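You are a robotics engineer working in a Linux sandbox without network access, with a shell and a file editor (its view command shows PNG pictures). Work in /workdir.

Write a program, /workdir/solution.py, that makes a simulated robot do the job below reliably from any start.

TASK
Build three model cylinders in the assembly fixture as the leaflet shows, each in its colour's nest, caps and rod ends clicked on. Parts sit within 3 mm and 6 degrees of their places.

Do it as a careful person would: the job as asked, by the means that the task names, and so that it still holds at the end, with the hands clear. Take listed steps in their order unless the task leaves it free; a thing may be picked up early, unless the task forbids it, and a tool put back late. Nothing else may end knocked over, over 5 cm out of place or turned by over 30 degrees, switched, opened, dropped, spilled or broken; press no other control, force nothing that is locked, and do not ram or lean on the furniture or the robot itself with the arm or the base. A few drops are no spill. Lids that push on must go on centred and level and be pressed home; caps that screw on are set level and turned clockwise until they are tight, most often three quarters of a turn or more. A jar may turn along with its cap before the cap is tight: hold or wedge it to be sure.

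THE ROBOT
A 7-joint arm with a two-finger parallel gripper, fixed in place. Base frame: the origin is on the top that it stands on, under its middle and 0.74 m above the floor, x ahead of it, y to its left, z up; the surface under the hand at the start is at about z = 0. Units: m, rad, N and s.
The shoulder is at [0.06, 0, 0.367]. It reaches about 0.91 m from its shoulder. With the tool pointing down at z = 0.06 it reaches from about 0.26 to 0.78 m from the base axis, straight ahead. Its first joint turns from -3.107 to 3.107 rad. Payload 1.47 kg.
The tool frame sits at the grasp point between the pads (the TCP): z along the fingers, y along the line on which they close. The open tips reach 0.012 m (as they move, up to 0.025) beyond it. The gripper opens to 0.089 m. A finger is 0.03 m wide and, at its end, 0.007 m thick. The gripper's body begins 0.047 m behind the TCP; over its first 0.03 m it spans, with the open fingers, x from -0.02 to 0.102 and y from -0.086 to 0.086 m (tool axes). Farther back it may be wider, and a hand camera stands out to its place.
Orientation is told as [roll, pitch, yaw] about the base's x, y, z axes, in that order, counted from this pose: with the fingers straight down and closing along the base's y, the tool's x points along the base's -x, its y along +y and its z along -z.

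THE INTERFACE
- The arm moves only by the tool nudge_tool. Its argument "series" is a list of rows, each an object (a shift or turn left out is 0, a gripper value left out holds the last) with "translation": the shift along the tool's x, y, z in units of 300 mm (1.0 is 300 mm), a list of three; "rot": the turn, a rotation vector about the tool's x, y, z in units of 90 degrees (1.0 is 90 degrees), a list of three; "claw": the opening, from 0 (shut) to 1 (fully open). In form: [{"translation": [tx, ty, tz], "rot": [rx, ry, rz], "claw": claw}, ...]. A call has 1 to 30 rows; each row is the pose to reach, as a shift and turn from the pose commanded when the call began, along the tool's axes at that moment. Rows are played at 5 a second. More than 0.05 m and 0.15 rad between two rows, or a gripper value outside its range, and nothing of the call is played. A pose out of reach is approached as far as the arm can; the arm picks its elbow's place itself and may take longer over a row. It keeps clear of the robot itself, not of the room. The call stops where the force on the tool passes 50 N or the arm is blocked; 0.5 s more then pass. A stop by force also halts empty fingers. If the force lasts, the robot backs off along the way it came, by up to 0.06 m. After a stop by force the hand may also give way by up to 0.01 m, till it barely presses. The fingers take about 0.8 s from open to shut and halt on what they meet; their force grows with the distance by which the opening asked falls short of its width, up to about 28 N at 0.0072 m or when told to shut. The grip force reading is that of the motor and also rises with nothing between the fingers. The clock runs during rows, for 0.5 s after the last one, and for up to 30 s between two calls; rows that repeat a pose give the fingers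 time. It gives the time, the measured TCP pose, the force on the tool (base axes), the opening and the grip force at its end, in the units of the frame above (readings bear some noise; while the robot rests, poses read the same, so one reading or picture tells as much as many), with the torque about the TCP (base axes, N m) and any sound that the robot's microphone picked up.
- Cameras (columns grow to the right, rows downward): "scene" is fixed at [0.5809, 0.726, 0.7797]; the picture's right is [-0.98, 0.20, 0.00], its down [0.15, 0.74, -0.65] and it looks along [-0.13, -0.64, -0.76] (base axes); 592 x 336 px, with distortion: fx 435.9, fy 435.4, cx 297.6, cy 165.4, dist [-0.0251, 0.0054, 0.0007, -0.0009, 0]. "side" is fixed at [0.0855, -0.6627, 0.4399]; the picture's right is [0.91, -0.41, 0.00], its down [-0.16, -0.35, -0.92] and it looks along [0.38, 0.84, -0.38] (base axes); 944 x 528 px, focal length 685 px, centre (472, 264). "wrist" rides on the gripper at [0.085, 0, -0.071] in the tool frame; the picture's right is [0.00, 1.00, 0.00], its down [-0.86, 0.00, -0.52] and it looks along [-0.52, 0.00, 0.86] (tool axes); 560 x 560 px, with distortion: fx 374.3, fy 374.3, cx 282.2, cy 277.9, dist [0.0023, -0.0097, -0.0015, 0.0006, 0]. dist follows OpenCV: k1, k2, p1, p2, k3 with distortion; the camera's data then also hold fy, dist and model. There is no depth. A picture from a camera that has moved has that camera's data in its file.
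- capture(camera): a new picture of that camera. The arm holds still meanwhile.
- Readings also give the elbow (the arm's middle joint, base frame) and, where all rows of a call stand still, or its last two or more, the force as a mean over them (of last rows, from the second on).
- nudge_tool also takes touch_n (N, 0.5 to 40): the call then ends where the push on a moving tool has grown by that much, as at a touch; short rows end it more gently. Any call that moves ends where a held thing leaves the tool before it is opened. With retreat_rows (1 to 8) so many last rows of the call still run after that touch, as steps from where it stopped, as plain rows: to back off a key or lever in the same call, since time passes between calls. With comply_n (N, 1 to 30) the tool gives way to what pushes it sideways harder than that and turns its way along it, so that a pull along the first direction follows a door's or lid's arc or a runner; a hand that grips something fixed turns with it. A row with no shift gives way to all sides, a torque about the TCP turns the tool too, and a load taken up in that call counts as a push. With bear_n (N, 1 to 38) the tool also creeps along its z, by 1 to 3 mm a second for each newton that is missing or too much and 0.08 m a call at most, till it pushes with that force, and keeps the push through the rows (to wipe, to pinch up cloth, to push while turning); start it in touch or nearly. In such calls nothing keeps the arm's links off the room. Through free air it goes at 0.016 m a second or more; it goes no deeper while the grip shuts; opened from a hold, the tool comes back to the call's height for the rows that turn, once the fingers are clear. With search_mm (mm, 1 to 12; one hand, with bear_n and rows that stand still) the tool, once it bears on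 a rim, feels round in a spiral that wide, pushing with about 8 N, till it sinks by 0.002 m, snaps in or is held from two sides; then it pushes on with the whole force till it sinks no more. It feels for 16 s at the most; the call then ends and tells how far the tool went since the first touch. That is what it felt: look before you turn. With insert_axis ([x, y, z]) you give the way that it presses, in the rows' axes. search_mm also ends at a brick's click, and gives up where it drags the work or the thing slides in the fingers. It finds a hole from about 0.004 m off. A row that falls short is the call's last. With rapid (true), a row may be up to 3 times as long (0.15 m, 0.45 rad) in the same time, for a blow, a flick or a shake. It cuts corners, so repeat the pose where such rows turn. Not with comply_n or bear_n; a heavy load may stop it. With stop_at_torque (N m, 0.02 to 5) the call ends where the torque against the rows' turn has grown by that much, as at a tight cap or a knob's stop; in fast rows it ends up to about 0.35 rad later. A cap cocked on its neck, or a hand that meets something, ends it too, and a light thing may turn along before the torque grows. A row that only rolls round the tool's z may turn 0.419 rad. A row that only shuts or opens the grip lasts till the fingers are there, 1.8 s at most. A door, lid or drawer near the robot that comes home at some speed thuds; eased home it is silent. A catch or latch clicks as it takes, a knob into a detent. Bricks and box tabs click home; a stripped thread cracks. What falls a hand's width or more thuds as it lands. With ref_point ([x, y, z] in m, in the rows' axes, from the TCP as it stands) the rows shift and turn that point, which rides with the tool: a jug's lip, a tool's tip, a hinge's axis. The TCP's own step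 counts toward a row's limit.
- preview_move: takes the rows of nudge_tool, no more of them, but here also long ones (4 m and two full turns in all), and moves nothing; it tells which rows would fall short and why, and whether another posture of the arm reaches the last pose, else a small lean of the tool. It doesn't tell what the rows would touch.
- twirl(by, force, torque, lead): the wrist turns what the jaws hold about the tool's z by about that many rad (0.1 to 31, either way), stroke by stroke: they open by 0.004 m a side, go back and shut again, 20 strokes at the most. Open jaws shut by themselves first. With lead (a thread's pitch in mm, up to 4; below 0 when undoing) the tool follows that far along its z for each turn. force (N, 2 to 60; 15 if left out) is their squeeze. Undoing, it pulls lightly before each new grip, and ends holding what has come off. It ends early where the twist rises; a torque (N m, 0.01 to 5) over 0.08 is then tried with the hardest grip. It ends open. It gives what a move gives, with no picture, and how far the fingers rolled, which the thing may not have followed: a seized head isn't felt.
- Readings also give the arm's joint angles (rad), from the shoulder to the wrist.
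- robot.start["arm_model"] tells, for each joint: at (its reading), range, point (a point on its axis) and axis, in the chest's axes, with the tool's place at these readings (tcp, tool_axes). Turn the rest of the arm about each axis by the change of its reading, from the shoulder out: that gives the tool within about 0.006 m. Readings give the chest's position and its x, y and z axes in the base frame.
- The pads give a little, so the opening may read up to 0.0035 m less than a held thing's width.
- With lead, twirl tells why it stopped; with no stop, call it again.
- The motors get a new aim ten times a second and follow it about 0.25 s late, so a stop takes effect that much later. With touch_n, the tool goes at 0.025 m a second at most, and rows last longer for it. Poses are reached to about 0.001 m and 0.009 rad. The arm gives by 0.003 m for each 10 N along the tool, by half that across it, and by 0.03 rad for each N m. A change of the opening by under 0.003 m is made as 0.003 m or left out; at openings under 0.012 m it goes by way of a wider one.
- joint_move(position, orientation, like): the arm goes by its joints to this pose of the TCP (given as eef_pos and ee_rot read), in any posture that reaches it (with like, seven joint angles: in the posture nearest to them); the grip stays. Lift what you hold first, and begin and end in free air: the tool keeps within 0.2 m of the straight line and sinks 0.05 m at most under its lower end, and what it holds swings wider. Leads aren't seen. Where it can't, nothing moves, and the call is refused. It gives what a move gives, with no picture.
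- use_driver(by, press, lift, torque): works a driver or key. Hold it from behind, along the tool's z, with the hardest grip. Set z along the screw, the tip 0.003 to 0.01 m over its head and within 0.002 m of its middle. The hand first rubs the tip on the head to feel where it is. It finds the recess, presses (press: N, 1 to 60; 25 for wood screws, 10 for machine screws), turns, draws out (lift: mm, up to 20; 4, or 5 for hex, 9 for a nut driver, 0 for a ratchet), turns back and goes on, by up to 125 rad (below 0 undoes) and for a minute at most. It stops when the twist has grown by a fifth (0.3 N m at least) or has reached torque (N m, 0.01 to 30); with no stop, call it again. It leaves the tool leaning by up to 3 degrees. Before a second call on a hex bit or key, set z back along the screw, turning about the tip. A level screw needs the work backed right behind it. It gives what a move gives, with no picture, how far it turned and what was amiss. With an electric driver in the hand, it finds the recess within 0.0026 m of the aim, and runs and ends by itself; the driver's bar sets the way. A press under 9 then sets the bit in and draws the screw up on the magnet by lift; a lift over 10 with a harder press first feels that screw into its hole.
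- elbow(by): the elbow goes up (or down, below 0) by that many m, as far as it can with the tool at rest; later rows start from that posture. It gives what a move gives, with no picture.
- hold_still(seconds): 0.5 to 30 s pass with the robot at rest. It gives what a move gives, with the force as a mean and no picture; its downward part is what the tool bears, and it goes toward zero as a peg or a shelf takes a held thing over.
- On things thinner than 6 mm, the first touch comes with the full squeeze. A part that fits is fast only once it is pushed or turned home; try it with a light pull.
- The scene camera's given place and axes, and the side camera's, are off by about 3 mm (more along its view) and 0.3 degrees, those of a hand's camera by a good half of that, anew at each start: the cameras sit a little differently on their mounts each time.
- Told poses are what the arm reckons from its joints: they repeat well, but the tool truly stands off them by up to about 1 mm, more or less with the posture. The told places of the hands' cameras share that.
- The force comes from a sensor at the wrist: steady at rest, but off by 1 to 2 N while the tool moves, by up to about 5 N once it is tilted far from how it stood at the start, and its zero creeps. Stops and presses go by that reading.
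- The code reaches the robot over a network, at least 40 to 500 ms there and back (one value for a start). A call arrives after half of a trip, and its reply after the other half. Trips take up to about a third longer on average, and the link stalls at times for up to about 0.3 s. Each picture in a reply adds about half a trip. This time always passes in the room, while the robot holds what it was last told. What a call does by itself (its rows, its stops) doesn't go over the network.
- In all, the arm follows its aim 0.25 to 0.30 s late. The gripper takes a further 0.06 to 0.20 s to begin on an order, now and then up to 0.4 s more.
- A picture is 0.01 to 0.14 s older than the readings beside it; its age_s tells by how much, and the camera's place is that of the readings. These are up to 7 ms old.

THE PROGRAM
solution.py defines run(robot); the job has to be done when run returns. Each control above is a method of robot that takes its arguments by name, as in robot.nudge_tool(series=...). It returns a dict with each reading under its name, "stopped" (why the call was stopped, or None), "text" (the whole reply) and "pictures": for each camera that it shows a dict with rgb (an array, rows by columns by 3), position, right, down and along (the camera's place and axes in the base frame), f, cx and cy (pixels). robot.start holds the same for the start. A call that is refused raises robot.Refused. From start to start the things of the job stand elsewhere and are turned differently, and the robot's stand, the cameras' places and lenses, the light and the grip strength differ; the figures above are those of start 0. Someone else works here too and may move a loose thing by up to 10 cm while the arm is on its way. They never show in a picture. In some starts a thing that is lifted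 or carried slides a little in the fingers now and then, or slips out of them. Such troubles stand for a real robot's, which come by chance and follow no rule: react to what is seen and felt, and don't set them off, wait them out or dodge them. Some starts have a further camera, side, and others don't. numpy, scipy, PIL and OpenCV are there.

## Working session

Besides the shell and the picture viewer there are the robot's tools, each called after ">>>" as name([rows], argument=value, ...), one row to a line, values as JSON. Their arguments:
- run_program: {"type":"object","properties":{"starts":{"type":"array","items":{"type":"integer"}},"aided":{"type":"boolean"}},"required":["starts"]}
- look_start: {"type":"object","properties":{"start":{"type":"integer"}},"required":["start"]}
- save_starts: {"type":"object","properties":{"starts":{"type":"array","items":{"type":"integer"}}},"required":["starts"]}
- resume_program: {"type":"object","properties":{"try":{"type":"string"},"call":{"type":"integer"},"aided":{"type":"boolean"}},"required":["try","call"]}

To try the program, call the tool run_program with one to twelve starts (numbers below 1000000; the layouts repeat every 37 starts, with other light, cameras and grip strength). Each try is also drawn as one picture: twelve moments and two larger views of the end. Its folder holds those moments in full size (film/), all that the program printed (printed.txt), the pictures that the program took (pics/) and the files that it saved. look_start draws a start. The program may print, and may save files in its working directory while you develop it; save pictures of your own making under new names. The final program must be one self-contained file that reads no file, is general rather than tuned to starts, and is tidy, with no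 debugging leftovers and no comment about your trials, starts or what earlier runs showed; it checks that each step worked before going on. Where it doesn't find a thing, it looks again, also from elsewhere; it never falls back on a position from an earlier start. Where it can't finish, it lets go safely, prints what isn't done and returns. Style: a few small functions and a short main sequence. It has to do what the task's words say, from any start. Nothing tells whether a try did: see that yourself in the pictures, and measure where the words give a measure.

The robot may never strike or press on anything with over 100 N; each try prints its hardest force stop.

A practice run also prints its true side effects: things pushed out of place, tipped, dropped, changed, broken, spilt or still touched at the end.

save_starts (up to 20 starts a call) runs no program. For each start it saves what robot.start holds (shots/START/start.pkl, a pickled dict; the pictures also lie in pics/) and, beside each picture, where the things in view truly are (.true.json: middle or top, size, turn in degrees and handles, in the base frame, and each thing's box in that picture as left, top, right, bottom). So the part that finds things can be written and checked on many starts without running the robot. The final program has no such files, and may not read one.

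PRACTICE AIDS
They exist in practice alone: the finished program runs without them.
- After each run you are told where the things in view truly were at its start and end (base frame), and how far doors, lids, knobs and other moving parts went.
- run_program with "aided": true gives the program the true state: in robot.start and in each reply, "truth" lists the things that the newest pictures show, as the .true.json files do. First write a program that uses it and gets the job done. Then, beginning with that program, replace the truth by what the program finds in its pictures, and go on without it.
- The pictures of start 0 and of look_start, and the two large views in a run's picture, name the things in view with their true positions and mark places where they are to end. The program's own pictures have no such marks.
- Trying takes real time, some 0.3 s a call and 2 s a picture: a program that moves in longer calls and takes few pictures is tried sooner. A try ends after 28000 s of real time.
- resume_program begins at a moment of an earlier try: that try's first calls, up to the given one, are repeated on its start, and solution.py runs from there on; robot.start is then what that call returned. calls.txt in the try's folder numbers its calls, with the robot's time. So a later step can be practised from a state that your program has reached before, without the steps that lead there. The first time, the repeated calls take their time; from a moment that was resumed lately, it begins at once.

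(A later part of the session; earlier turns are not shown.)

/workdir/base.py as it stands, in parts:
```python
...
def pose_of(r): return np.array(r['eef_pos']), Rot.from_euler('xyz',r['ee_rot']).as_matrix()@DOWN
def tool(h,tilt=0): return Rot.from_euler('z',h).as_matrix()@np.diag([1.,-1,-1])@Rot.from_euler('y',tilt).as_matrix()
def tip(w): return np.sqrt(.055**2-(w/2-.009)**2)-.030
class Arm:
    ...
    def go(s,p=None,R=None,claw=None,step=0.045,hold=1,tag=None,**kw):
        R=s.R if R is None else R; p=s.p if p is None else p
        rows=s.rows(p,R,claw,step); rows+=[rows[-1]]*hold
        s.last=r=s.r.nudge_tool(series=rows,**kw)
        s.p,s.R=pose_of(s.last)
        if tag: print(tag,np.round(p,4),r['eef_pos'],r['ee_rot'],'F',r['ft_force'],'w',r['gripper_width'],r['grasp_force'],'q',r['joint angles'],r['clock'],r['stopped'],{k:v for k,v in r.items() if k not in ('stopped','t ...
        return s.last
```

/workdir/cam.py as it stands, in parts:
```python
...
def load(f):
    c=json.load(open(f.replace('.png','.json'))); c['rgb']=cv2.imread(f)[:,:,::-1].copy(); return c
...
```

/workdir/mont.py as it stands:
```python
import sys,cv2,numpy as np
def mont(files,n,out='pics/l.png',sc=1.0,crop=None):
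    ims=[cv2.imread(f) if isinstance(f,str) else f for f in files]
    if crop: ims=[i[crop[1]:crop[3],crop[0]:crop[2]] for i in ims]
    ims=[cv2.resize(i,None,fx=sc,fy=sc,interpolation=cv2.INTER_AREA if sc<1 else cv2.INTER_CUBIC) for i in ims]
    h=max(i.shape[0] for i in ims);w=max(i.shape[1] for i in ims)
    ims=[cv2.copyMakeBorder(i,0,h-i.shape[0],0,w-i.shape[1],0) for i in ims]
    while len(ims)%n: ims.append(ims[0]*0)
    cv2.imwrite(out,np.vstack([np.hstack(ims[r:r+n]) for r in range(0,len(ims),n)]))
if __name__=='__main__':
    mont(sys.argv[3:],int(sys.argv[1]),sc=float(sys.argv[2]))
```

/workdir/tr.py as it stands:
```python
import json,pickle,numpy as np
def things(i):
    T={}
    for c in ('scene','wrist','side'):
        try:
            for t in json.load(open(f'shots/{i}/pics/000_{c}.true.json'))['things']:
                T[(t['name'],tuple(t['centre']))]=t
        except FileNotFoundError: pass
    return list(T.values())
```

```bash
cd /workdir
cat > vis.py <<'E'
import cv2, numpy as np
from scipy.optimize import least_squares
from scipy.spatial.transform import Rotation as Rot
UP=np.array([0,0,1.])
def unit(v): return v/np.maximum(np.linalg.norm(v,axis=-1,keepdims=True),1e-12)
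class View:
    def __init__(s,pic,mount=np.zeros(6)):
        s.rgb=np.asarray(pic['rgb'],np.float32)
        s.told=np.array(pic['position'],float),Rot.from_matrix(np.array([pic['right'],pic['down'],pic['along']])).as_matrix()
        s.f=np.array([pic['f'],pic.get('fy',pic['f'])]); s.c=np.array([pic['cx'],pic['cy']]); s.dist=np.array(pic.get('dist',np.zeros(5)),float)
        s.mount(mount)
    def mount(s,m):
        p,R=s.told; s.p=p+R.T@m[:3]; s.R=Rot.from_rotvec(m[3:]).as_matrix()@R
    def project(s,P):
        q=(P-s.p)@s.R.T; z=np.maximum(q[...,2],1e-3); x,y=np.clip(q[...,0]/z,-1.5,1.5),np.clip(q[...,1]/z,-1.5,1.5)
        k1,k2,p1,p2,_=s.dist; r=x*x+y*y; g=1+r*(k1+r*k2)
        return np.stack([x*g+2*p1*x*y+p2*(r+2*x*x),y*g+p1*(r+2*y*y)+2*p2*x*y],-1)*s.f+s.c
    def sample(s,uv,img=None):
        img=s.rgb if img is None else img
        m=uv.reshape(-1,uv.shape[-2],2).astype(np.float32)
        return cv2.remap(img,m,None,cv2.INTER_LINEAR,borderMode=cv2.BORDER_REPLICATE).reshape(uv.shape[:-1]+img.shape[2:])
    def inside(s,uv,m=3):
        return ((uv>m)&(uv<np.array(s.rgb.shape[1::-1])-1-m)).all(-1)
def find_edges(view,P,T,reach):
    uv=view.project(P); t=unit(view.project(P+1e-4*T)-uv); n=t[:,::-1]*[1,-1]
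    k=np.arange(-reach-1.5,reach+1.6,0.5)
    line=sum(view.sample(uv[:,None]+k[:,None]*n[:,None]+a*t[:,None]) for a in (-1,0,1))/3
    g=np.linalg.norm(line[:,4:]-line[:,:-4],axis=2); k=k[2:-2]
    i=1+np.argmax((g*np.exp(-0.5*(k/reach)**2))[:,1:-1],1); j=np.arange(len(i))
    a,b,c=g[j,i-1],g[j,i],g[j,i+1]
    off=k[i]+0.5*np.clip(0.5*(a-c)/np.minimum(a-2*b+c,-1e-3),-1,1)
    return uv+off[:,None]*n,n,np.clip((b-4)/15,0,1)*view.inside(uv,reach)
def box_edges(x0,x1,y0,y1,step=0.002):
    P,T=[],[]
    c=np.array([[x0,y0,0],[x1,y0,0],[x1,y1,0],[x0,y1,0],[x0,y0,0]])
    for a,b in zip(c,c[1:]):
        L=np.linalg.norm(b-a); s=np.arange(0.0015,L-0.001,step)
        P.append(a+s[:,None]*(b-a)/L); T.append(np.tile((b-a)/L,(len(s),1)))
    return np.vstack(P),np.vstack(T)
def circle(r,z,n=48):
    a=np.arange(n)*2*np.pi/n
    return np.c_[r*np.cos(a),r*np.sin(a),np.full(n,z)],np.c_[-np.sin(a),np.cos(a),0*a]
def rz(a): return Rot.from_euler('z',a).as_matrix()
E
cat > t1.py <<'E'
from vis import *; from cam import load; import glob,sys
from mont import mont
F=sorted(glob.glob('runs/005_start0/pics/*wrist.png'))[1:7]
V=[View(load(f)) for f in F]
B=[]
for u in (-.075,0,.075): B+=[(u-.0286,u-.0127,-.0396,-.0267),(u-.0099,u+.0289,-.0396,-.0267)]
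E=[box_edges(*b) for b in B]; P0=np.vstack([e[0] for e in E]);T0=np.vstack([e[1] for e in E])
x=np.array([0.4407-.0042,0.1247+.0042,-3*np.pi/4+0.0,0.016,0,0,0,0,0,0,0,0,0,0,0,0.])
def place(x,P=P0):
    return P@rz(x[2]).T+[x[0],x[1],x[3]]
for reach in (6,4,2.5,2):
    M=[]
    for v in V: v.mount(x[4:10]); M.append(find_edges(v,place(x),T0@rz(x[2]).T,reach))
    def res(x):
        r=[]
        for v,(q,n,w) in zip(V,M):
            v.mount(x[4:10]); r.append(((v.project(place(x))-q)*n).sum(1)*w)
        return np.concatenate(r+[x[4:7]/0.002,x[7:10]/0.003,x[10:]*1e3])
    s=least_squares(res,x,loss='cauchy',f_scale=0.7,x_scale=0.001); x=s.x
    print(reach,x[:10].round(5),np.median(abs(s.fun[s.fun!=0])))
for v,(q,n,w) in zip(V,M):
    def r1(y):
        return ((v.project(place(np.r_[y,x[3]]))-q)*n).sum(1)*w
    v.mount(x[4:10]); s=least_squares(r1,x[:3],loss='cauchy',f_scale=.7,x_scale=.001); print(((s.x-x[:3])*1000).round(2),w.sum())
ims=[]
for v in (V[1],V[4]):
    u,w=np.meshgrid(np.arange(-650,650)/5000,-np.arange(-250,250)/5000)
    im=v.sample(v.project(place(x,np.stack([u,w,0*u],-1))))[:,:,::-1].astype(np.uint8).copy()
    for p in np.vstack([P0,box_edges(-.12,.12,-.045,.045,.004)[0]]+[circle(.0205,0)[0]+[u,.006,0] for u in (-.075,0,.075)]): cv2.circle(im,(int(round(650+p[0]*5000)),int(round(250-p[1]*5000))),1,(0,255,0),-1)
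    ims.append(im)
mont(ims,1)
E
python3 t1.py
```

```text
6 [ 4.35480e-01  1.28610e-01 -2.35571e+00  1.79500e-02 -8.90000e-04
 -2.70000e-04 -7.80000e-04 -1.15000e-03 -3.00000e-04  1.40000e-04] 0.3187181075017216
4 [ 4.35430e-01  1.28630e-01 -2.35558e+00  1.80200e-02 -9.50000e-04
 -3.10000e-04 -9.30000e-04 -9.90000e-04 -3.60000e-04  2.60000e-04] 0.2834968540171212
2.5 [ 4.35420e-01  1.28620e-01 -2.35568e+00  1.81300e-02 -9.80000e-04
 -2.90000e-04 -1.02000e-03 -8.60000e-04 -4.60000e-04  2.30000e-04] 0.27497592569593554
2 [ 4.35420e-01  1.28620e-01 -2.35571e+00  1.82100e-02 -9.80000e-04
 -2.40000e-04 -1.10000e-03 -8.80000e-04 -4.60000e-04  1.90000e-04] 0.2710344867067018
[ 0.18 -0.17 -0.87] 228.0
[-0.01 -0.03  0.44] 228.0
[ 0.06 -0.03  0.87] 228.0
[ 0.02  0.09 -2.29] 227.11853
[-0.1  -0.12 -0.53] 228.0
[0.   0.1  1.08] 228.0
```

View /workdir/pics/l.png

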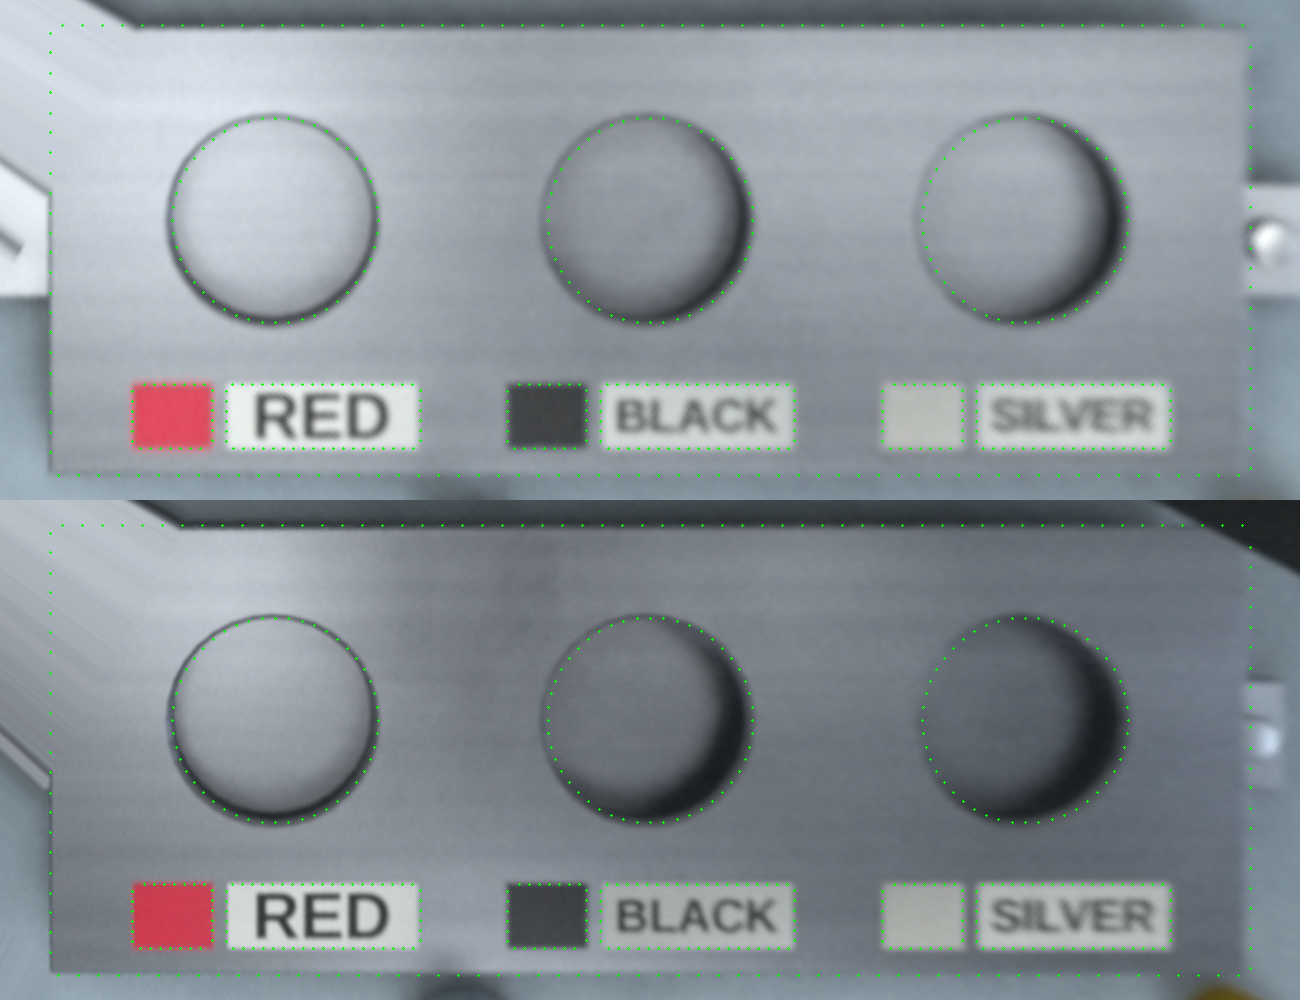

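```bash
cd /workdir; cat > t2.py <<'E'
from vis import *; from cam import load; import glob,sys
F=sorted(glob.glob('runs/005_start0/pics/*wrist.png'))[1:7]
V=[View(load(f)) for f in F]
def model(g):
    B=[]
    for u in (-g[0],0,g[0]): B+=[(u+g[1],u+g[2],g[5],g[6]),(u+g[3],u+g[4],g[5],g[6])]
    B.append((-g[7],g[7],-g[8],g[8]))
    P=[];T=[]
    for x0,x1,y0,y1 in B:
        c=np.array([[x0,y0,0],[x1,y0,0],[x1,y1,0],[x0,y1,0],[x0,y0,0]])
        for a,b in zip(c,c[1:]):
            s=np.linspace(.15,.85,12)[:,None]; P.append(a+s*(b-a)); T.append(np.tile(unit(b-a),(12,1)))
    for u in (-g[0],0,g[0]):
        p,t=circle(g[9],0); P.append(p+[u+g[11],g[10],0]); T.append(t)
    return np.vstack(P),np.vstack(T)
x=np.r_[0.4354,0.1286,-3*np.pi/4,0,0,0,-.001,0,-.002,0,0,0, .075,-.028,-.012,-.0095,.0295,-.0395,-.0265,.12,.045,.0212,.006,0]
x[:2]+=0.0005*np.array([.707,.707])
def place(x):
    P,T=model(x[12:]); return P@rz(x[2]).T+[x[0],x[1],0.0162],T@rz(x[2]).T
for reach in (5,3,2,2):
    M=[]
    for v in V: v.mount(x[6:12]); M.append(find_edges(v,*place(x),reach))
    def res(x):
        r=[];P=place(x)[0]
        for v,(q,n,w) in zip(V,M):
            v.mount(x[6:12]); r.append(((v.project(P)-q)*n).sum(1)*w)
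        return np.concatenate(r+[x[6:9]/0.002,x[9:12]/0.003,x[3:6]*1e3])
    s=least_squares(res,x,loss='cauchy',f_scale=0.7,x_scale=0.001); x=s.x
print(x[:3].round(5),(x[6:12]*1000).round(2),(x[12:]*1000).round(2),np.median(abs(s.fun[s.fun!=0])))
E
python3 t2.py
```

```text
[ 0.4376   0.12748 -2.35526] [-1.05 -1.33  1.08 -0.58 -0.76  0.31] [ 74.75 -27.81 -11.9   -8.97  29.11 -41.96 -28.88 119.23  41.98  21.24
   3.64  -0.  ] 0.2513604172766885
```

```bash
cd /workdir
cat >> vis.py <<'E'
def outline(solid,base,eye):
    P,T=[],[]
    d=eye-base; L=np.hypot(d[0],d[1]); az=np.arctan2(d[1],d[0])
    for r,z0,z1 in solid:
        n=int(24+r*2000)
        p,t=circle(r,z1,n); P.append(p); T.append(t)
        if L>r:
            h=np.arccos(r/L); p,t=circle(r,z0,n); k=p[:,:2]@d[:2]>r*r; P.append(p[k]); T.append(t[k])
            z=np.arange(z0+0.001,z1,0.002*np.linalg.norm(d)/L)
            for a in (az-h,az+h):
                P.append(np.c_[np.full((len(z),2),[r*np.cos(a),r*np.sin(a)]),z]); T.append(np.tile(UP,(len(z),1)))
    P,T=np.vstack(P),np.vstack(T); seen=np.ones(len(P),bool)
    for r,z0,z1 in solid:
        for z in np.linspace(z0,z1,12):
            Q=P+(d-P)*((z-P[:,2])/(d[2]-P[:,2]))[:,None]
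            seen&=~((z>P[:,2]+1e-4)&(np.hypot(Q[:,0],Q[:,1])<r-3e-4))
    return P[seen],T[seen]
def fit_solid(views,solid,base,free=2,reaches=(8,4,2.5)):
    base=np.array(base,float)
    for reach in reaches:
        A,b,W=[],[],[]
        for v in views:
            P,T=outline(solid,base,v.p); P=P+base; q,n,w=find_edges(v,P,T,reach); uv=v.project(P)
            A.append(np.stack([((v.project(P+1e-4*e)-uv)*n).sum(1)/1e-4 for e in np.eye(3)[:free]],1)); b.append(((q-uv)*n).sum(1)); W.append(w)
        A,b,W=np.vstack(A),np.concatenate(b),np.concatenate(W); x=np.zeros(free)
        for s in (reach,reach/2,reach/4,0.7,0.7):
            w=W/(1+((b-A@x)/max(s,0.7))**2); x=np.linalg.solve(A.T@(A*w[:,None])+1e3*np.eye(free),A.T@(w*b))
        base[:free]+=x
    return base,float(np.mean(W*(abs(b-A@x)<1.2)))
SOLID=dict(housing=[(.02,0,.025)],large=[(.0165,0,.006),(.005,.006,.047)],small=[(.0125,0,.006),(.005,.006,.047)],spring=[(.008,0,.011)],cap=[(.02,.006,.011)],end=[(.009,0,.016)])
E
cat base.py vis.py > solution.py; cat >> solution.py <<'E'
def run(robot):
    a=Arm(robot); N=np.array([0.44017,0.12491])+0.075*np.array([-.7065,-.7077]); m=np.array([-1.05,-1.33,1.08,-.58,-.76,.31])/1000
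    def look(): return View(robot.capture(camera='wrist')['pictures']['wrist'],m)
    def st(dz,n=2,**kw):
        r=robot.nudge_tool(series=[dict(translation=[0,0,dz/300])]*n,**kw); a.last=r; a.p,a.R=pose_of(r)
        print('   ',r['eef_pos'],r['ft_force'],r['gripper_width'],r['stopped'],[l for l in r['text'].split('\n') if 'sound' in l or 'click' in l or 'hear' in l]); return r
    a.go([0.38,0,0.38],tool(np.pi)); a.go(R=tool(np.pi/2)); a.go(R=tool(0)); a.go([0.44,0.1,0.15])
    H=-np.pi/4
    for name,xy,w,zt,h,z0,z1,fmax in (('housing',[0.57,0.09],.04,.010,0.8,.020,0.004,12),('large',[.613,.243],.01,.032,0.3,.038,0.005,8),('spring',[.353,.224],.016,.002,0.5,.062,.034,3),('cap',[.505,.017],.04,.0065,0.8,.064,.02,35),('end',[.296,.081],.018,.004,-0.7,.064,.04,35)):
        a.go([a.p[0],a.p[1],0.14]); a.go([*xy,0.14],tool(h),claw=1)
        o=np.array([np.cos(h),np.sin(h)])
        a.go([*(xy-0.06*o),0.085],tool(h)); v1=look()
        a.go([*xy,0.085],tool(h)); v2=look()
        print(name,[fit_solid(vs,SOLID[name],[*xy,0],f) for vs,f in (([v1],2),([v2],2),([v1,v2],3))])
        b=fit_solid([v1,v2],SOLID[name],[*xy,0],3)[0]
        a.go([*b[:2],0.08],tool(h),claw=(w+.014)/.0888,hold=3); a.go([*b[:2],zt+tip(w)],tool(h),step=0.02,tag='down')
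        a.go(claw=0,hold=0,tag='shut'); zg=a.p[2]; look()
        a.go([*b[:2],0.14]); a.go([*N,0.14],tool(H)); a.go([*N,zg+z0+.015],tool(H),tag='over'); look(); robot.capture(camera='side')
        a.go([*N,zg+z0],tool(H),tag='near'); print('zg',zg)
        while a.p[2]>zg+z1:
            r=st(1 if (a.p[2]-zg<z1+0.016 or name=='housing') else 4)
            if r['ft_force'][2]>fmax or r['stopped']: break
        print('base z',a.p[2]-zg); look()
        a.go(claw=(w+.012)/.0888,hold=3,tag='open'); a.go([*N,0.12]); look()
E
```

```text
(no output)
```

>>> run_program(starts=[0])

```text
start 0: the program ran to its end; ended at 223 s after 184 calls; force stops 0; side effects: none; picture: runs/007_start0/film.png
truly, at the start (base frame, m): red housing middle [0.704, 0.234, 0.013], turned -140.0 degrees; large piston middle [0.358, 0.404, 0.024], turned -178.0 degrees; short spring middle [0.233, -0.001, 0.006], turned -58.0 degrees; black housing middle [0.528, 0.289, 0.013], turned -172.0 degrees; small piston middle [0.41, 0.202, 0.024], turned 101.0 degrees; short spring middle [0.755, 0.185, 0.006], turned -48.0 degrees; silver housing middle [0.57, 0.09, 0.013], turned -150.0 degrees; large piston middle [0.613, 0.243, 0.024], turned 103.0 degrees; short spring middle [0.353, 0.224, 0.006], turned -114.0 degrees; blue cap middle [0.505, 0.017, 0.006], turned -101.0 degrees; rod end middle [0.155, -0.121, 0.009], turned -47.0 degrees; blue cap middle [0.346, -0.039, 0.006], turned 166.0 degrees; rod end middle [0.448, -0.071, 0.009], turned 144.0 degrees; blue cap middle [0.388, -0.137, 0.006], turned -88.0 degrees; rod end middle [0.296, 0.081, 0.009], turned 173.0 degrees
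truly, at the end (base frame, m): red housing middle [0.704, 0.234, 0.013], turned -140.0 degrees; large piston middle [0.358, 0.404, 0.024], turned -178.0 degrees; short spring middle [0.233, -0.001, 0.006], turned -58.0 degrees; black housing middle [0.528, 0.289, 0.013], turned -172.0 degrees; small piston middle [0.41, 0.202, 0.024], turned 101.0 degrees; short spring middle [0.755, 0.185, 0.006], turned -48.0 degrees; silver housing middle [0.388, 0.072, 0.022], turned 119.0 degrees; large piston middle [0.388, 0.072, 0.037], turned 37.0 degrees; short spring middle [0.316, 0.151, 0.006], turned -115.0 degrees; blue cap middle [0.388, 0.072, 0.037], turned 169.0 degrees; rod end middle [0.155, -0.121, 0.009], turned -47.0 degrees; blue cap middle [0.346, -0.039, 0.006], turned 166.0 degrees; rod end middle [0.448, -0.071, 0.009], turned 144.0 degrees; blue cap middle [0.388, -0.137, 0.006], turned -88.0 degrees; rod end middle [0.388, 0.072, 0.061], turned 173.0 degrees; leaflet middle [0.662, -0.096, 0.133], turned -135.0 degrees
 (array([ 0.29489974,  0.0811429 , -0.00289021]), 0.6492665410041809)]
down [0.2949 0.0811 0.029 ] [0.2947, 0.081, 0.0292] [-0.003, 0.002, 2.44] F [0.3, -0.1, -0.4] w 0.0323 0.1 q [0.419, 0.353, -0.223, 2.932, -0.517, -0.159, 1.421] 183.2 None {}
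shut [0.2947 0.081  0.0292] [0.2947, 0.081, 0.0291] [-0.003, 0.002, 2.44] F [0.3, -0.3, -0.4] w 0.0179 28.0 q [0.421, 0.353, -0.223, 2.932, -0.517, -0.159, 1.421] 184.5 None {'mean force': [0.28, -0.22, -0.36]}
over [0.3872 0.0718 0.1081] [0.3868, 0.0723, 0.108] [0.002, -0.004, 2.358] F [0.1, -0.1, -0.4] w 0.0179 27.5 q [-0.34, 0.098, 0.525, 2.731, -0.145, 0.333, 1.105] 189.3 None {}
near [0.3872 0.0718 0.0931] [0.3866, 0.0716, 0.0931] [0.002, -0.004, 2.358] F [0.1, -0.2, -0.5] w 0.0179 27.9 q [-0.312, 0.164, 0.469, 2.724, -0.262, 0.284, 1.187] 191.1 None {}
zg 0.0291
    [0.3866, 0.0714, 0.0889] [0.0, 0.1, 1.2] 0.0179 None []
    [0.3878, 0.0718, 0.0882] [-0.9, 0.7, 5.9] 0.0179 None []
    [0.3874, 0.072, 0.0823] [-0.5, 0.7, 3.0] 0.0179 None []
    [0.3883, 0.0723, 0.0819] [-1.3, 0.1, 6.0] 0.0179 None []
    [0.3885, 0.0722, 0.0817] [-1.4, 0.4, 9.0] 0.0179 None []
    [0.3886, 0.0722, 0.0817] [-1.3, 0.3, 8.8] 0.0179 None []
    [0.3889, 0.072, 0.0818] [-2.2, 0.4, 11.9] 0.0179 None []
    [0.3889, 0.0722, 0.0817] [-2.1, 0.2, 14.6] 0.0179 None []
    [0.3886, 0.0726, 0.0807] [-3.9, 0.2, 16.6] 0.0179 None ['heard: snap']
    [0.3889, 0.0726, 0.0805] [-4.7, 0.1, 19.2] 0.0179 None []
    [0.3891, 0.0727, 0.0803] [-5.9, -0.2, 22.3] 0.0179 None []
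    [0.3891, 0.0726, 0.0797] [-5.1, -0.6, 23.0] 0.0179 None []
    [0.389, 0.0725, 0.0788] [-4.9, -0.7, 22.4] 0.0179 None []
    [0.3891, 0.0724, 0.0774] [-4.9, -0.7, 22.5] 0.0179 None []
    [0.3891, 0.0722, 0.0768] [-5.0, -0.6, 22.5] 0.0179 None []
    [0.3892, 0.0721, 0.076] [-4.9, -0.7, 22.3] 0.0179 None []
    [0.3893, 0.0721, 0.0737] [-3.9, -1.0, 19.3] 0.0179 None []
    [0.3894, 0.0721, 0.0735] [-4.3, -1.1, 21.3] 0.0179 None []
    [0.3892, 0.0721, 0.0729] [-4.5, -1.2, 22.2] 0.0179 None []
    [0.3895, 0.072, 0.0719] [-4.6, -1.1, 22.3] 0.0179 None []
    [0.3896, 0.0718, 0.0704] [-4.6, -0.5, 22.0] 0.0176 None []
    [0.3899, 0.0715, 0.0697] [-4.4, -0.3, 22.0] 0.0176 None []
    [0.3896, 0.0717, 0.0686] [-4.2, -0.7, 21.8] 0.0176 None []
base z 0.03949999999999999
open [0.3896 0.0717 0.0686] [0.3894, 0.0715, 0.0694] [-0.002, 0.008, 2.358] F [-0.1, -0.2, -0.4] w 0.0296 0.0 q [-0.195, 0.265, 0.316, 2.698, -0.445, 0.202, 1.33] 220.8 None {'mean force': [-0.1, -0.23, -0.21]}
```

```bash
cd /workdir; sed 's/array//g;s/  */ /g; s/ q \[[^]]*\]//' runs/007_start0/printed.txt | cut -c1-250
```

```text
housing [(([0.56960423, 0.08881219, 0. ]), 0.7529411911964417), (([0.57002588, 0.08912096, 0. ]), 0.7959370017051697), (([ 0.56957485, 0.08872601, -0.001054 ]), 0.829580545425415)]
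down [0.5696 0.0887 0.0339] [0.5697, 0.0886, 0.0341] [0.0, 0.001, -2.342] F [-0.1, -0.1, 0.1] w 0.0541 0.1 21.1 None {}
shut [0.5697 0.0886 0.0341] [0.5697, 0.0886, 0.0338] [0.003, -0.005, -2.342] F [-0.2, -0.1, 0.1] w 0.0397 28.0 22.5 None {'mean force': [-0.15, -0.13, 0.16]}
over [0.3872 0.0718 0.0688] [0.3869, 0.0723, 0.0691] [-0.005, -0.001, 2.354] F [0.0, 0.1, -0.4] w 0.0397 27.5 29.1 None {}
near [0.3872 0.0718 0.0538] [0.3862, 0.0717, 0.0534] [-0.005, -0.001, 2.354] F [-0.1, -0.1, -0.2] w 0.0397 28.0 30.8 None {}
zg 0.0338
 [0.3863, 0.0715, 0.0524] [-0.1, -0.2, -0.3] 0.0397 None []
 [0.3862, 0.0717, 0.0513] [0.1, -0.1, -0.3] 0.0397 None []
 [0.3862, 0.0714, 0.0501] [0.1, 0.0, -0.5] 0.0397 None []
 [0.3864, 0.0715, 0.0492] [0.2, -0.1, -0.5] 0.0397 None []
 [0.3866, 0.0716, 0.0483] [0.0, 0.3, 0.2] 0.0397 None []
 [0.3866, 0.0719, 0.047] [0.0, 0.4, -0.4] 0.0397 None []
 [0.3866, 0.0719, 0.047] [0.0, 0.4, -0.5] 0.0397 None []
 [0.3867, 0.0717, 0.0461] [0.0, -0.2, -0.4] 0.0397 None []
 [0.3867, 0.0719, 0.0451] [0.0, -0.3, -0.4] 0.0397 None []
 [0.3867, 0.0718, 0.0436] [0.0, 0.0, -0.3] 0.0397 None []
 [0.3867, 0.0718, 0.043] [0.2, 0.2, 0.5] 0.0397 None []
 [0.3867, 0.0718, 0.0429] [-0.4, -0.2, 3.3] 0.0397 None []
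 [0.3869, 0.0719, 0.0428] [-0.9, -0.3, 5.8] 0.0397 None []
 [0.387, 0.072, 0.0427] [-2.0, -0.4, 9.7] 0.0397 None []
 [0.3872, 0.0721, 0.0427] [-3.2, -0.6, 12.7] 0.0397 None []
base z 0.008900000000000005
open [0.3872 0.0721 0.0427] [0.3869, 0.0721, 0.0428] [-0.002, -0.002, 2.354] F [0.0, -0.1, -0.1] w 0.0515 0.1 50.8 None {'mean force': [-0.04, -0.12, -0.01]}
large [(([0.61230391, 0.24316354, 0. ]), 0.7310419678688049), (([0.61306427, 0.24284341, 0. ]), 0.5465182662010193), (([ 0.61217624, 0.24289339, -0.00148428]), 0.6838459968566895)]
down [0.6122 0.2429 0.0569] [0.6123, 0.2424, 0.0572] [0.001, 0.004, -2.84] F [-0.1, -0.1, -0.2] w 0.024 0.1 62.5 None {}
shut [0.6123 0.2424 0.0572] [0.6123, 0.2424, 0.0573] [0.001, 0.004, -2.84] F [-0.2, -0.2, -0.1] w 0.0099 27.8 63.8 None {'mean force': [-0.13, -0.12, -0.18]}
over [0.3872 0.0718 0.1103] [0.387, 0.0725, 0.1108] [0.004, -0.002, 2.361] F [-0.3, -0.2, -0.1] w 0.0099 28.1 69.2 None {}
near [0.3872 0.0718 0.0953] [0.387, 0.0717, 0.0947] [-0.002, 0.006, 2.353] F [0.1, -0.3, -0.3] w 0.0099 27.9 70.9 None {}
zg 0.0573
 [0.3869, 0.0717, 0.091] [-0.2, 0.0, -0.4] 0.0099 None []
 [0.3871, 0.0718, 0.0867] [-0.3, -0.4, -0.3] 0.0099 None []
 [0.3875, 0.0717, 0.0826] [-0.3, -0.3, -0.3] 0.0099 None []
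 [0.3874, 0.0716, 0.0791] [-0.1, -0.3, -0.5] 0.0099 None []
 [0.3876, 0.0718, 0.0748] [-0.1, -0.2, -0.5] 0.0099 None []
 [0.3874, 0.0715, 0.0735] [-0.3, -0.2, -0.4] 0.0099 None []
 [0.3875, 0.0717, 0.0726] [-0.2, -0.2, -0.4] 0.0099 None []
 [0.3875, 0.0718, 0.0717] [-0.2, -0.1, -0.3] 0.0099 None []
 [0.3876, 0.0715, 0.0707] [-0.1, -0.1, 0.1] 0.0099 None []
 [0.3877, 0.0716, 0.0706] [-0.9, -0.3, 3.2] 0.0099 None []
 [0.3878, 0.0717, 0.0706] [-0.8, -0.1, 3.1] 0.0099 None []
 [0.3881, 0.0718, 0.0705] [-2.1, -0.4, 6.9] 0.0099 None []
 [0.3881, 0.072, 0.0705] [-1.8, -1.0, 9.4] 0.0099 None []
base z 0.013199999999999996
open [0.3881 0.072 0.0705] [0.3881, 0.072, 0.0706] [-0.002, 0.005, 2.353] F [-0.1, -0.1, -0.3] w 0.0216 0.1 88.6 None {'mean force': [-0.12, -0.13, -0.04]}
spring [(([0.35144567, 0.22317846, 0. ]), 0.5517241358757019), (([0.35316504, 0.22211014, 0. ]), 0.013396365568041801), (([ 0.3486155 , 0.22181607, -0.022958 ]), 0.43559879064559937)]
down [0.3486 0.2218 0.027 ] [0.349, 0.2212, 0.0266] [-0.003, 0.0, -2.642] F [-0.1, -0.2, -0.3] w 0.0301 0.1 100.8 None {}
shut [0.349 0.2212 0.0266] [0.3489, 0.2212, 0.0267] [-0.003, 0.0, -2.642] F [-0.1, -0.1, -0.4] w 0.0 22.3 102.2 None {'mean force': [-0.05, -0.16, -0.33]}
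over [0.3872 0.0718 0.1037] [0.3869, 0.0718, 0.1032] [0.005, 0.0, 2.353] F [0.0, 0.0, -0.1] w 0.0 22.9 108.1 None {}
near [0.3872 0.0718 0.0887] [0.3876, 0.0717, 0.0897] [0.0, 0.009, 2.353] F [0.1, -0.1, -0.1] w 0.0 22.5 109.8 None {}
zg 0.0267
 [0.3875, 0.0717, 0.0855] [-0.1, -0.2, -0.2] 0.0 None []
 [0.3881, 0.0721, 0.0851] [-3.3, -0.2, 12.4] 0.0 None []
base z 0.058399999999999994
open [0.3881 0.0721 0.0851] [0.3893, 0.0723, 0.0865] [0.0, 0.011, 2.353] F [0.0, 0.1, 3.8] w 0.028 0.4 115.0 None {'mean force': [-0.05, 0.11, 3.2]}
cap [(([0.50405413, 0.0174079 , 0. ]), 0.8765432238578796), (([0.50426112, 0.0177454 , 0. ]), 0.8246342539787292), (([ 0.50387497, 0.01732732, -0.00099504]), 0.9001517295837402)]
down [0.5039 0.0173 0.0304] [0.504, 0.0176, 0.031] [-0.006, 0.0, -2.342] F [-0.1, -0.5, -0.4] w 0.0541 0.1 127.3 None {}
shut [0.504 0.0176 0.031 ] [0.5038, 0.0175, 0.031] [-0.004, 0.0, -2.342] F [0.0, -0.4, -0.2] w 0.0392 27.8 129.3 None {'mean force': [-0.08, -0.4, -0.24]}
over [0.3872 0.0718 0.11 ] [0.3876, 0.0715, 0.1097] [0.0, 0.003, 2.358] F [0.0, -0.1, -0.5] w 0.0392 28.0 135.6 None {}
near [0.3872 0.0718 0.095 ] [0.3865, 0.0723, 0.0956] [0.002, 0.003, 2.358] F [-0.1, -0.2, -0.5] w 0.0392 27.9 137.3 None {}
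zg 0.031
 [0.387, 0.0723, 0.0915] [0.0, -0.3, -0.5] 0.0392 None []
 [0.3867, 0.0723, 0.0872] [0.0, -0.1, -0.2] 0.0392 None []
 [0.387, 0.0721, 0.0836] [0.1, -0.1, -0.4] 0.0392 None []
 [0.3866, 0.072, 0.0796] [0.2, 0.0, -0.3] 0.0392 None []
 [0.3868, 0.0721, 0.0756] [0.1, -0.1, -0.4] 0.0392 None []
 [0.3866, 0.0719, 0.0713] [0.1, -0.1, -0.2] 0.0392 None []
 [0.3868, 0.0718, 0.0679] [-0.1, -0.2, -0.2] 0.0392 None []
 [0.387, 0.0719, 0.0634] [0.0, -0.2, -0.4] 0.0392 None []
 [0.3872, 0.0719, 0.0632] [-0.3, -0.3, 2.4] 0.0392 None []
 [0.3874, 0.072, 0.0632] [-0.3, -0.2, 2.4] 0.0392 None []
 [0.3875, 0.0722, 0.0631] [-0.4, -0.7, 5.5] 0.0392 None []
 [0.3874, 0.0723, 0.0628] [-1.2, -0.9, 9.0] 0.0392 None []
 [0.3877, 0.0723, 0.0627] [-2.1, -0.1, 12.5] 0.0392 None []
 [0.388, 0.0723, 0.0627] [-3.0, -0.1, 16.0] 0.0392 None []
 [0.3882, 0.0723, 0.0626] [-2.7, -0.6, 18.3] 0.0392 None []
 [0.3881, 0.0723, 0.0613] [-3.3, -0.5, 18.4] 0.0392 None ['heard: snap']
 [0.3881, 0.0722, 0.0609] [-4.9, -1.7, 21.3] 0.0392 None []
 [0.3881, 0.0721, 0.0604] [-4.6, -0.4, 21.3] 0.0392 None []
 [0.3881, 0.0721, 0.0594] [-4.0, -2.5, 21.5] 0.0392 None []
 [0.3884, 0.072, 0.0578] [-4.3, -2.1, 21.3] 0.0392 None []
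 [0.3883, 0.072, 0.0575] [-3.1, -2.1, 21.1] 0.0392 None []
 [0.3883, 0.0719, 0.0564] [-3.2, -2.1, 22.2] 0.0392 None []
 [0.3883, 0.0719, 0.056] [-3.7, -2.4, 24.4] 0.0397 None []
 [0.3884, 0.0719, 0.0559] [-4.1, -2.5, 25.7] 0.0397 None []
 [0.3884, 0.0719, 0.0559] [-5.0, -2.7, 29.2] 0.0397 None []
 [0.3883, 0.072, 0.0556] [-5.8, -3.0, 32.7] 0.0397 None []
 [0.3883, 0.072, 0.0555] [-6.7, -3.2, 36.3] 0.0397 None []
base z 0.0245
open [0.3883 0.072 0.0555] [0.3876, 0.0721, 0.056] [0.002, 0.01, 2.358] F [0.2, 0.0, -0.4] w 0.0515 0.0 171.8 None {'mean force': [0.2, -0.02, -0.16]}
end [(([0.29543299, 0.08098485, 0. ]), 0.5806451439857483), (([0.29479175, 0.08101464, 0. ]), 0.511091411113739), (([ 0.29489974, 0.0811429 , -0.00289021]), 0.6492665410041809)]
down [0.2949 0.0811 0.029 ] [0.2947, 0.081, 0.0292] [-0.003, 0.002, 2.44] F [0.3, -0.1, -0.4] w 0.0323 0.1 183.2 None {}
shut [0.2947 0.081 0.0292] [0.2947, 0.081, 0.0291] [-0.003, 0.002, 2.44] F [0.3, -0.3, -0.4] w 0.0179 28.0 184.5 None {'mean force': [0.28, -0.22, -0.36]}
over [0.3872 0.0718 0.1081] [0.3868, 0.0723, 0.108] [0.002, -0.004, 2.358] F [0.1, -0.1, -0.4] w 0.0179 27.5 189.3 None {}
near [0.3872 0.0718 0.0931] [0.3866, 0.0716, 0.0931] [0.002, -0.004, 2.358] F [0.1, -0.2, -0.5] w 0.0179 27.9 191.1 None {}
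zg 0.0291
 [0.3866, 0.0714, 0.0889] [0.0, 0.1, 1.2] 0.0179 None []
 [0.3878, 0.0718, 0.0882] [-0.9, 0.7, 5.9] 0.0179 None []
 [0.3874, 0.072, 0.0823] [-0.5, 0.7, 3.0] 0.0179 None []
 [0.3883, 0.0723, 0.0819] [-1.3, 0.1, 6.0] 0.0179 None []
 [0.3885, 0.0722, 0.0817] [-1.4, 0.4, 9.0] 0.0179 None []
 [0.3886, 0.0722, 0.0817] [-1.3, 0.3, 8.8] 0.0179 None []
 [0.3889, 0.072, 0.0818] [-2.2, 0.4, 11.9] 0.0179 None []
 [0.3889, 0.0722, 0.0817] [-2.1, 0.2, 14.6] 0.0179 None []
 [0.3886, 0.0726, 0.0807] [-3.9, 0.2, 16.6] 0.0179 None ['heard: snap']
 [0.3889, 0.0726, 0.0805] [-4.7, 0.1, 19.2] 0.0179 None []
 [0.3891, 0.0727, 0.0803] [-5.9, -0.2, 22.3] 0.0179 None []
 [0.3891, 0.0726, 0.0797] [-5.1, -0.6, 23.0] 0.0179 None []
 [0.389, 0.0725, 0.0788] [-4.9, -0.7, 22.4] 0.0179 None []
 [0.3891, 0.0724, 0.0774] [-4.9, -0.7, 22.5] 0.0179 None []
 [0.3891, 0.0722, 0.0768] [-5.0, -0.6, 22.5] 0.0179 None []
 [0.3892, 0.0721, 0.076] [-4.9, -0.7, 22.3] 0.0179 None []
 [0.3893, 0.0721, 0.0737] [-3.9, -1.0, 19.3] 0.0179 None []
 [0.3894, 0.0721, 0.0735] [-4.3, -1.1, 21.3] 0.0179 None []
 [0.3892, 0.0721, 0.0729] [-4.5, -1.2, 22.2] 0.0179 None []
 [0.3895, 0.072, 0.0719] [-4.6, -1.1, 22.3] 0.0179 None []
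 [0.3896, 0.0718, 0.0704] [-4.6, -0.5, 22.0] 0.0176 None []
 [0.3899, 0.0715, 0.0697] [-4.4, -0.3, 22.0] 0.0176 None []
 [0.3896, 0.0717, 0.0686] [-4.2, -0.7, 21.8] 0.0176 None []
base z 0.03949999999999999
open [0.3896 0.0717 0.0686] [0.3894, 0.0715, 0.0694] [-0.002, 0.008, 2.358] F [-0.1, -0.2, -0.4] w 0.0296 0.0 220.8 None {'mean force': [-0.1, -0.23, -0.21]}
```

```bash
cd /workdir
ls runs/007_start0/pics | grep png | tr '\n' ' '; python3 -c "
from mont import *;import glob
F=sorted(glob.glob('runs/007_start0/pics/*wrist.png'))[1:]
mont([F[6*k+j] for j in (2,3,5) for k in (0,1,3,4)],4,crop=(130,190,430,520),sc=1.2)
"
```

```text
000_scene.png 000_side.png 000_wrist.png 010_wrist.png 013_wrist.png 017_wrist.png 022_wrist.png 023_side.png 044_wrist.png 048_wrist.png 053_wrist.png 055_wrist.png 060_wrist.png 065_wrist.png 066_side.png 084_wrist.png 087_wrist.png 092_wrist.png 095_wrist.png 099_wrist.png 104_wrist.png 105_side.png 110_wrist.png 114_wrist.png 119_wrist.png 121_wrist.png 126_wrist.png 130_wrist.png 131_side.png 164_wrist.png 168_wrist.png 172_wrist.png 174_wrist.png 179_wrist.png 183_wrist.png 184_side.png 212_wrist.png 215_wrist.png 
```

View /workdir/pics/l.png

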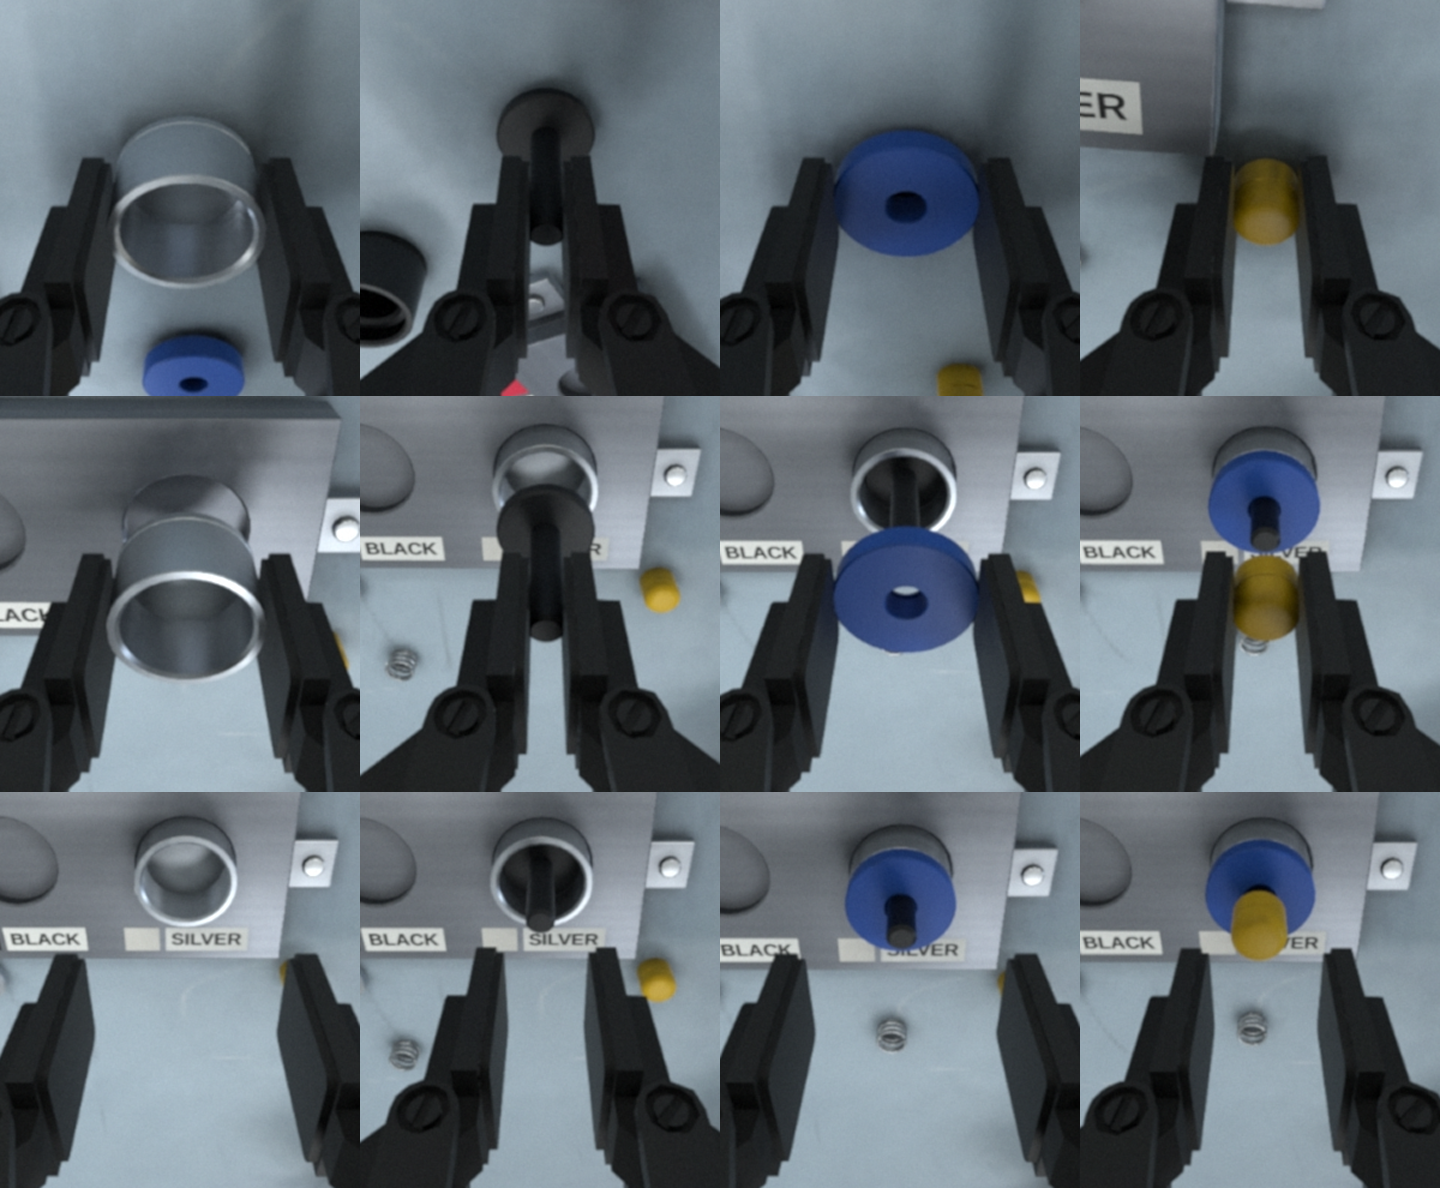

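```bash
cd /workdir; python3 -c "
from tr import *
for i in range(20):
    o=[]
    for t in things(i):
        x,y,_=t['centre']; d=np.hypot(max(abs(x)-.14,0),max(y-.21,-.14-y,0))
        if d<0.1: o.append((t['name'],x,y,round(float(d),3)))
    if o: print(i,o)
"
cat base.py > solution.py; cat >> solution.py <<'E'
def run(robot):
    a=Arm(robot)
    a.go([a.p[0],a.p[1],0.40]); a.go([0.36,0.03,0.42],tool(np.pi),tag='hub')
    s=np.sign(a.last['joint angles'][6])
    a.go(R=tool(np.pi+s*np.pi/2)); a.go([0.36,0.03,0.50],tool(0,0.75),tag='high')
    robot.capture(camera='wrist'); robot.capture(camera='scene')
E
```

```text
0 [('short spring', 0.233, -0.001, 0.093), ('rod end', 0.155, -0.121, 0.015)]
2 [('blue cap', 0.238, 0.127, 0.098), ('rod end', 0.168, 0.066, 0.028)]
3 [('large piston', 0.152, 0.299, 0.09)]
4 [('rod end', 0.166, 0.174, 0.026)]
5 [('blue cap', 0.213, 0.142, 0.073)]
6 [('rod end', 0.212, 0.169, 0.072), ('rod end', 0.238, -0.076, 0.098)]
7 [('blue cap', 0.198, -0.033, 0.058)]
8 [('large piston', 0.196, 0.069, 0.056), ('small piston', 0.206, 0.255, 0.08)]
9 [('short spring', 0.214, -0.204, 0.098)]
11 [('rod end', 0.195, -0.187, 0.072)]
14 [('rod end', 0.175, -0.047, 0.035)]
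15 [('blue cap', 0.165, -0.16, 0.032)]
16 [('rod end', 0.206, -0.014, 0.066)]
17 [('blue cap', 0.215, 0.148, 0.075)]
18 [('rod end', 0.151, 0.011, 0.011), ('blue cap', 0.106, -0.224, 0.084), ('rod end', 0.193, -0.035, 0.053)]
```

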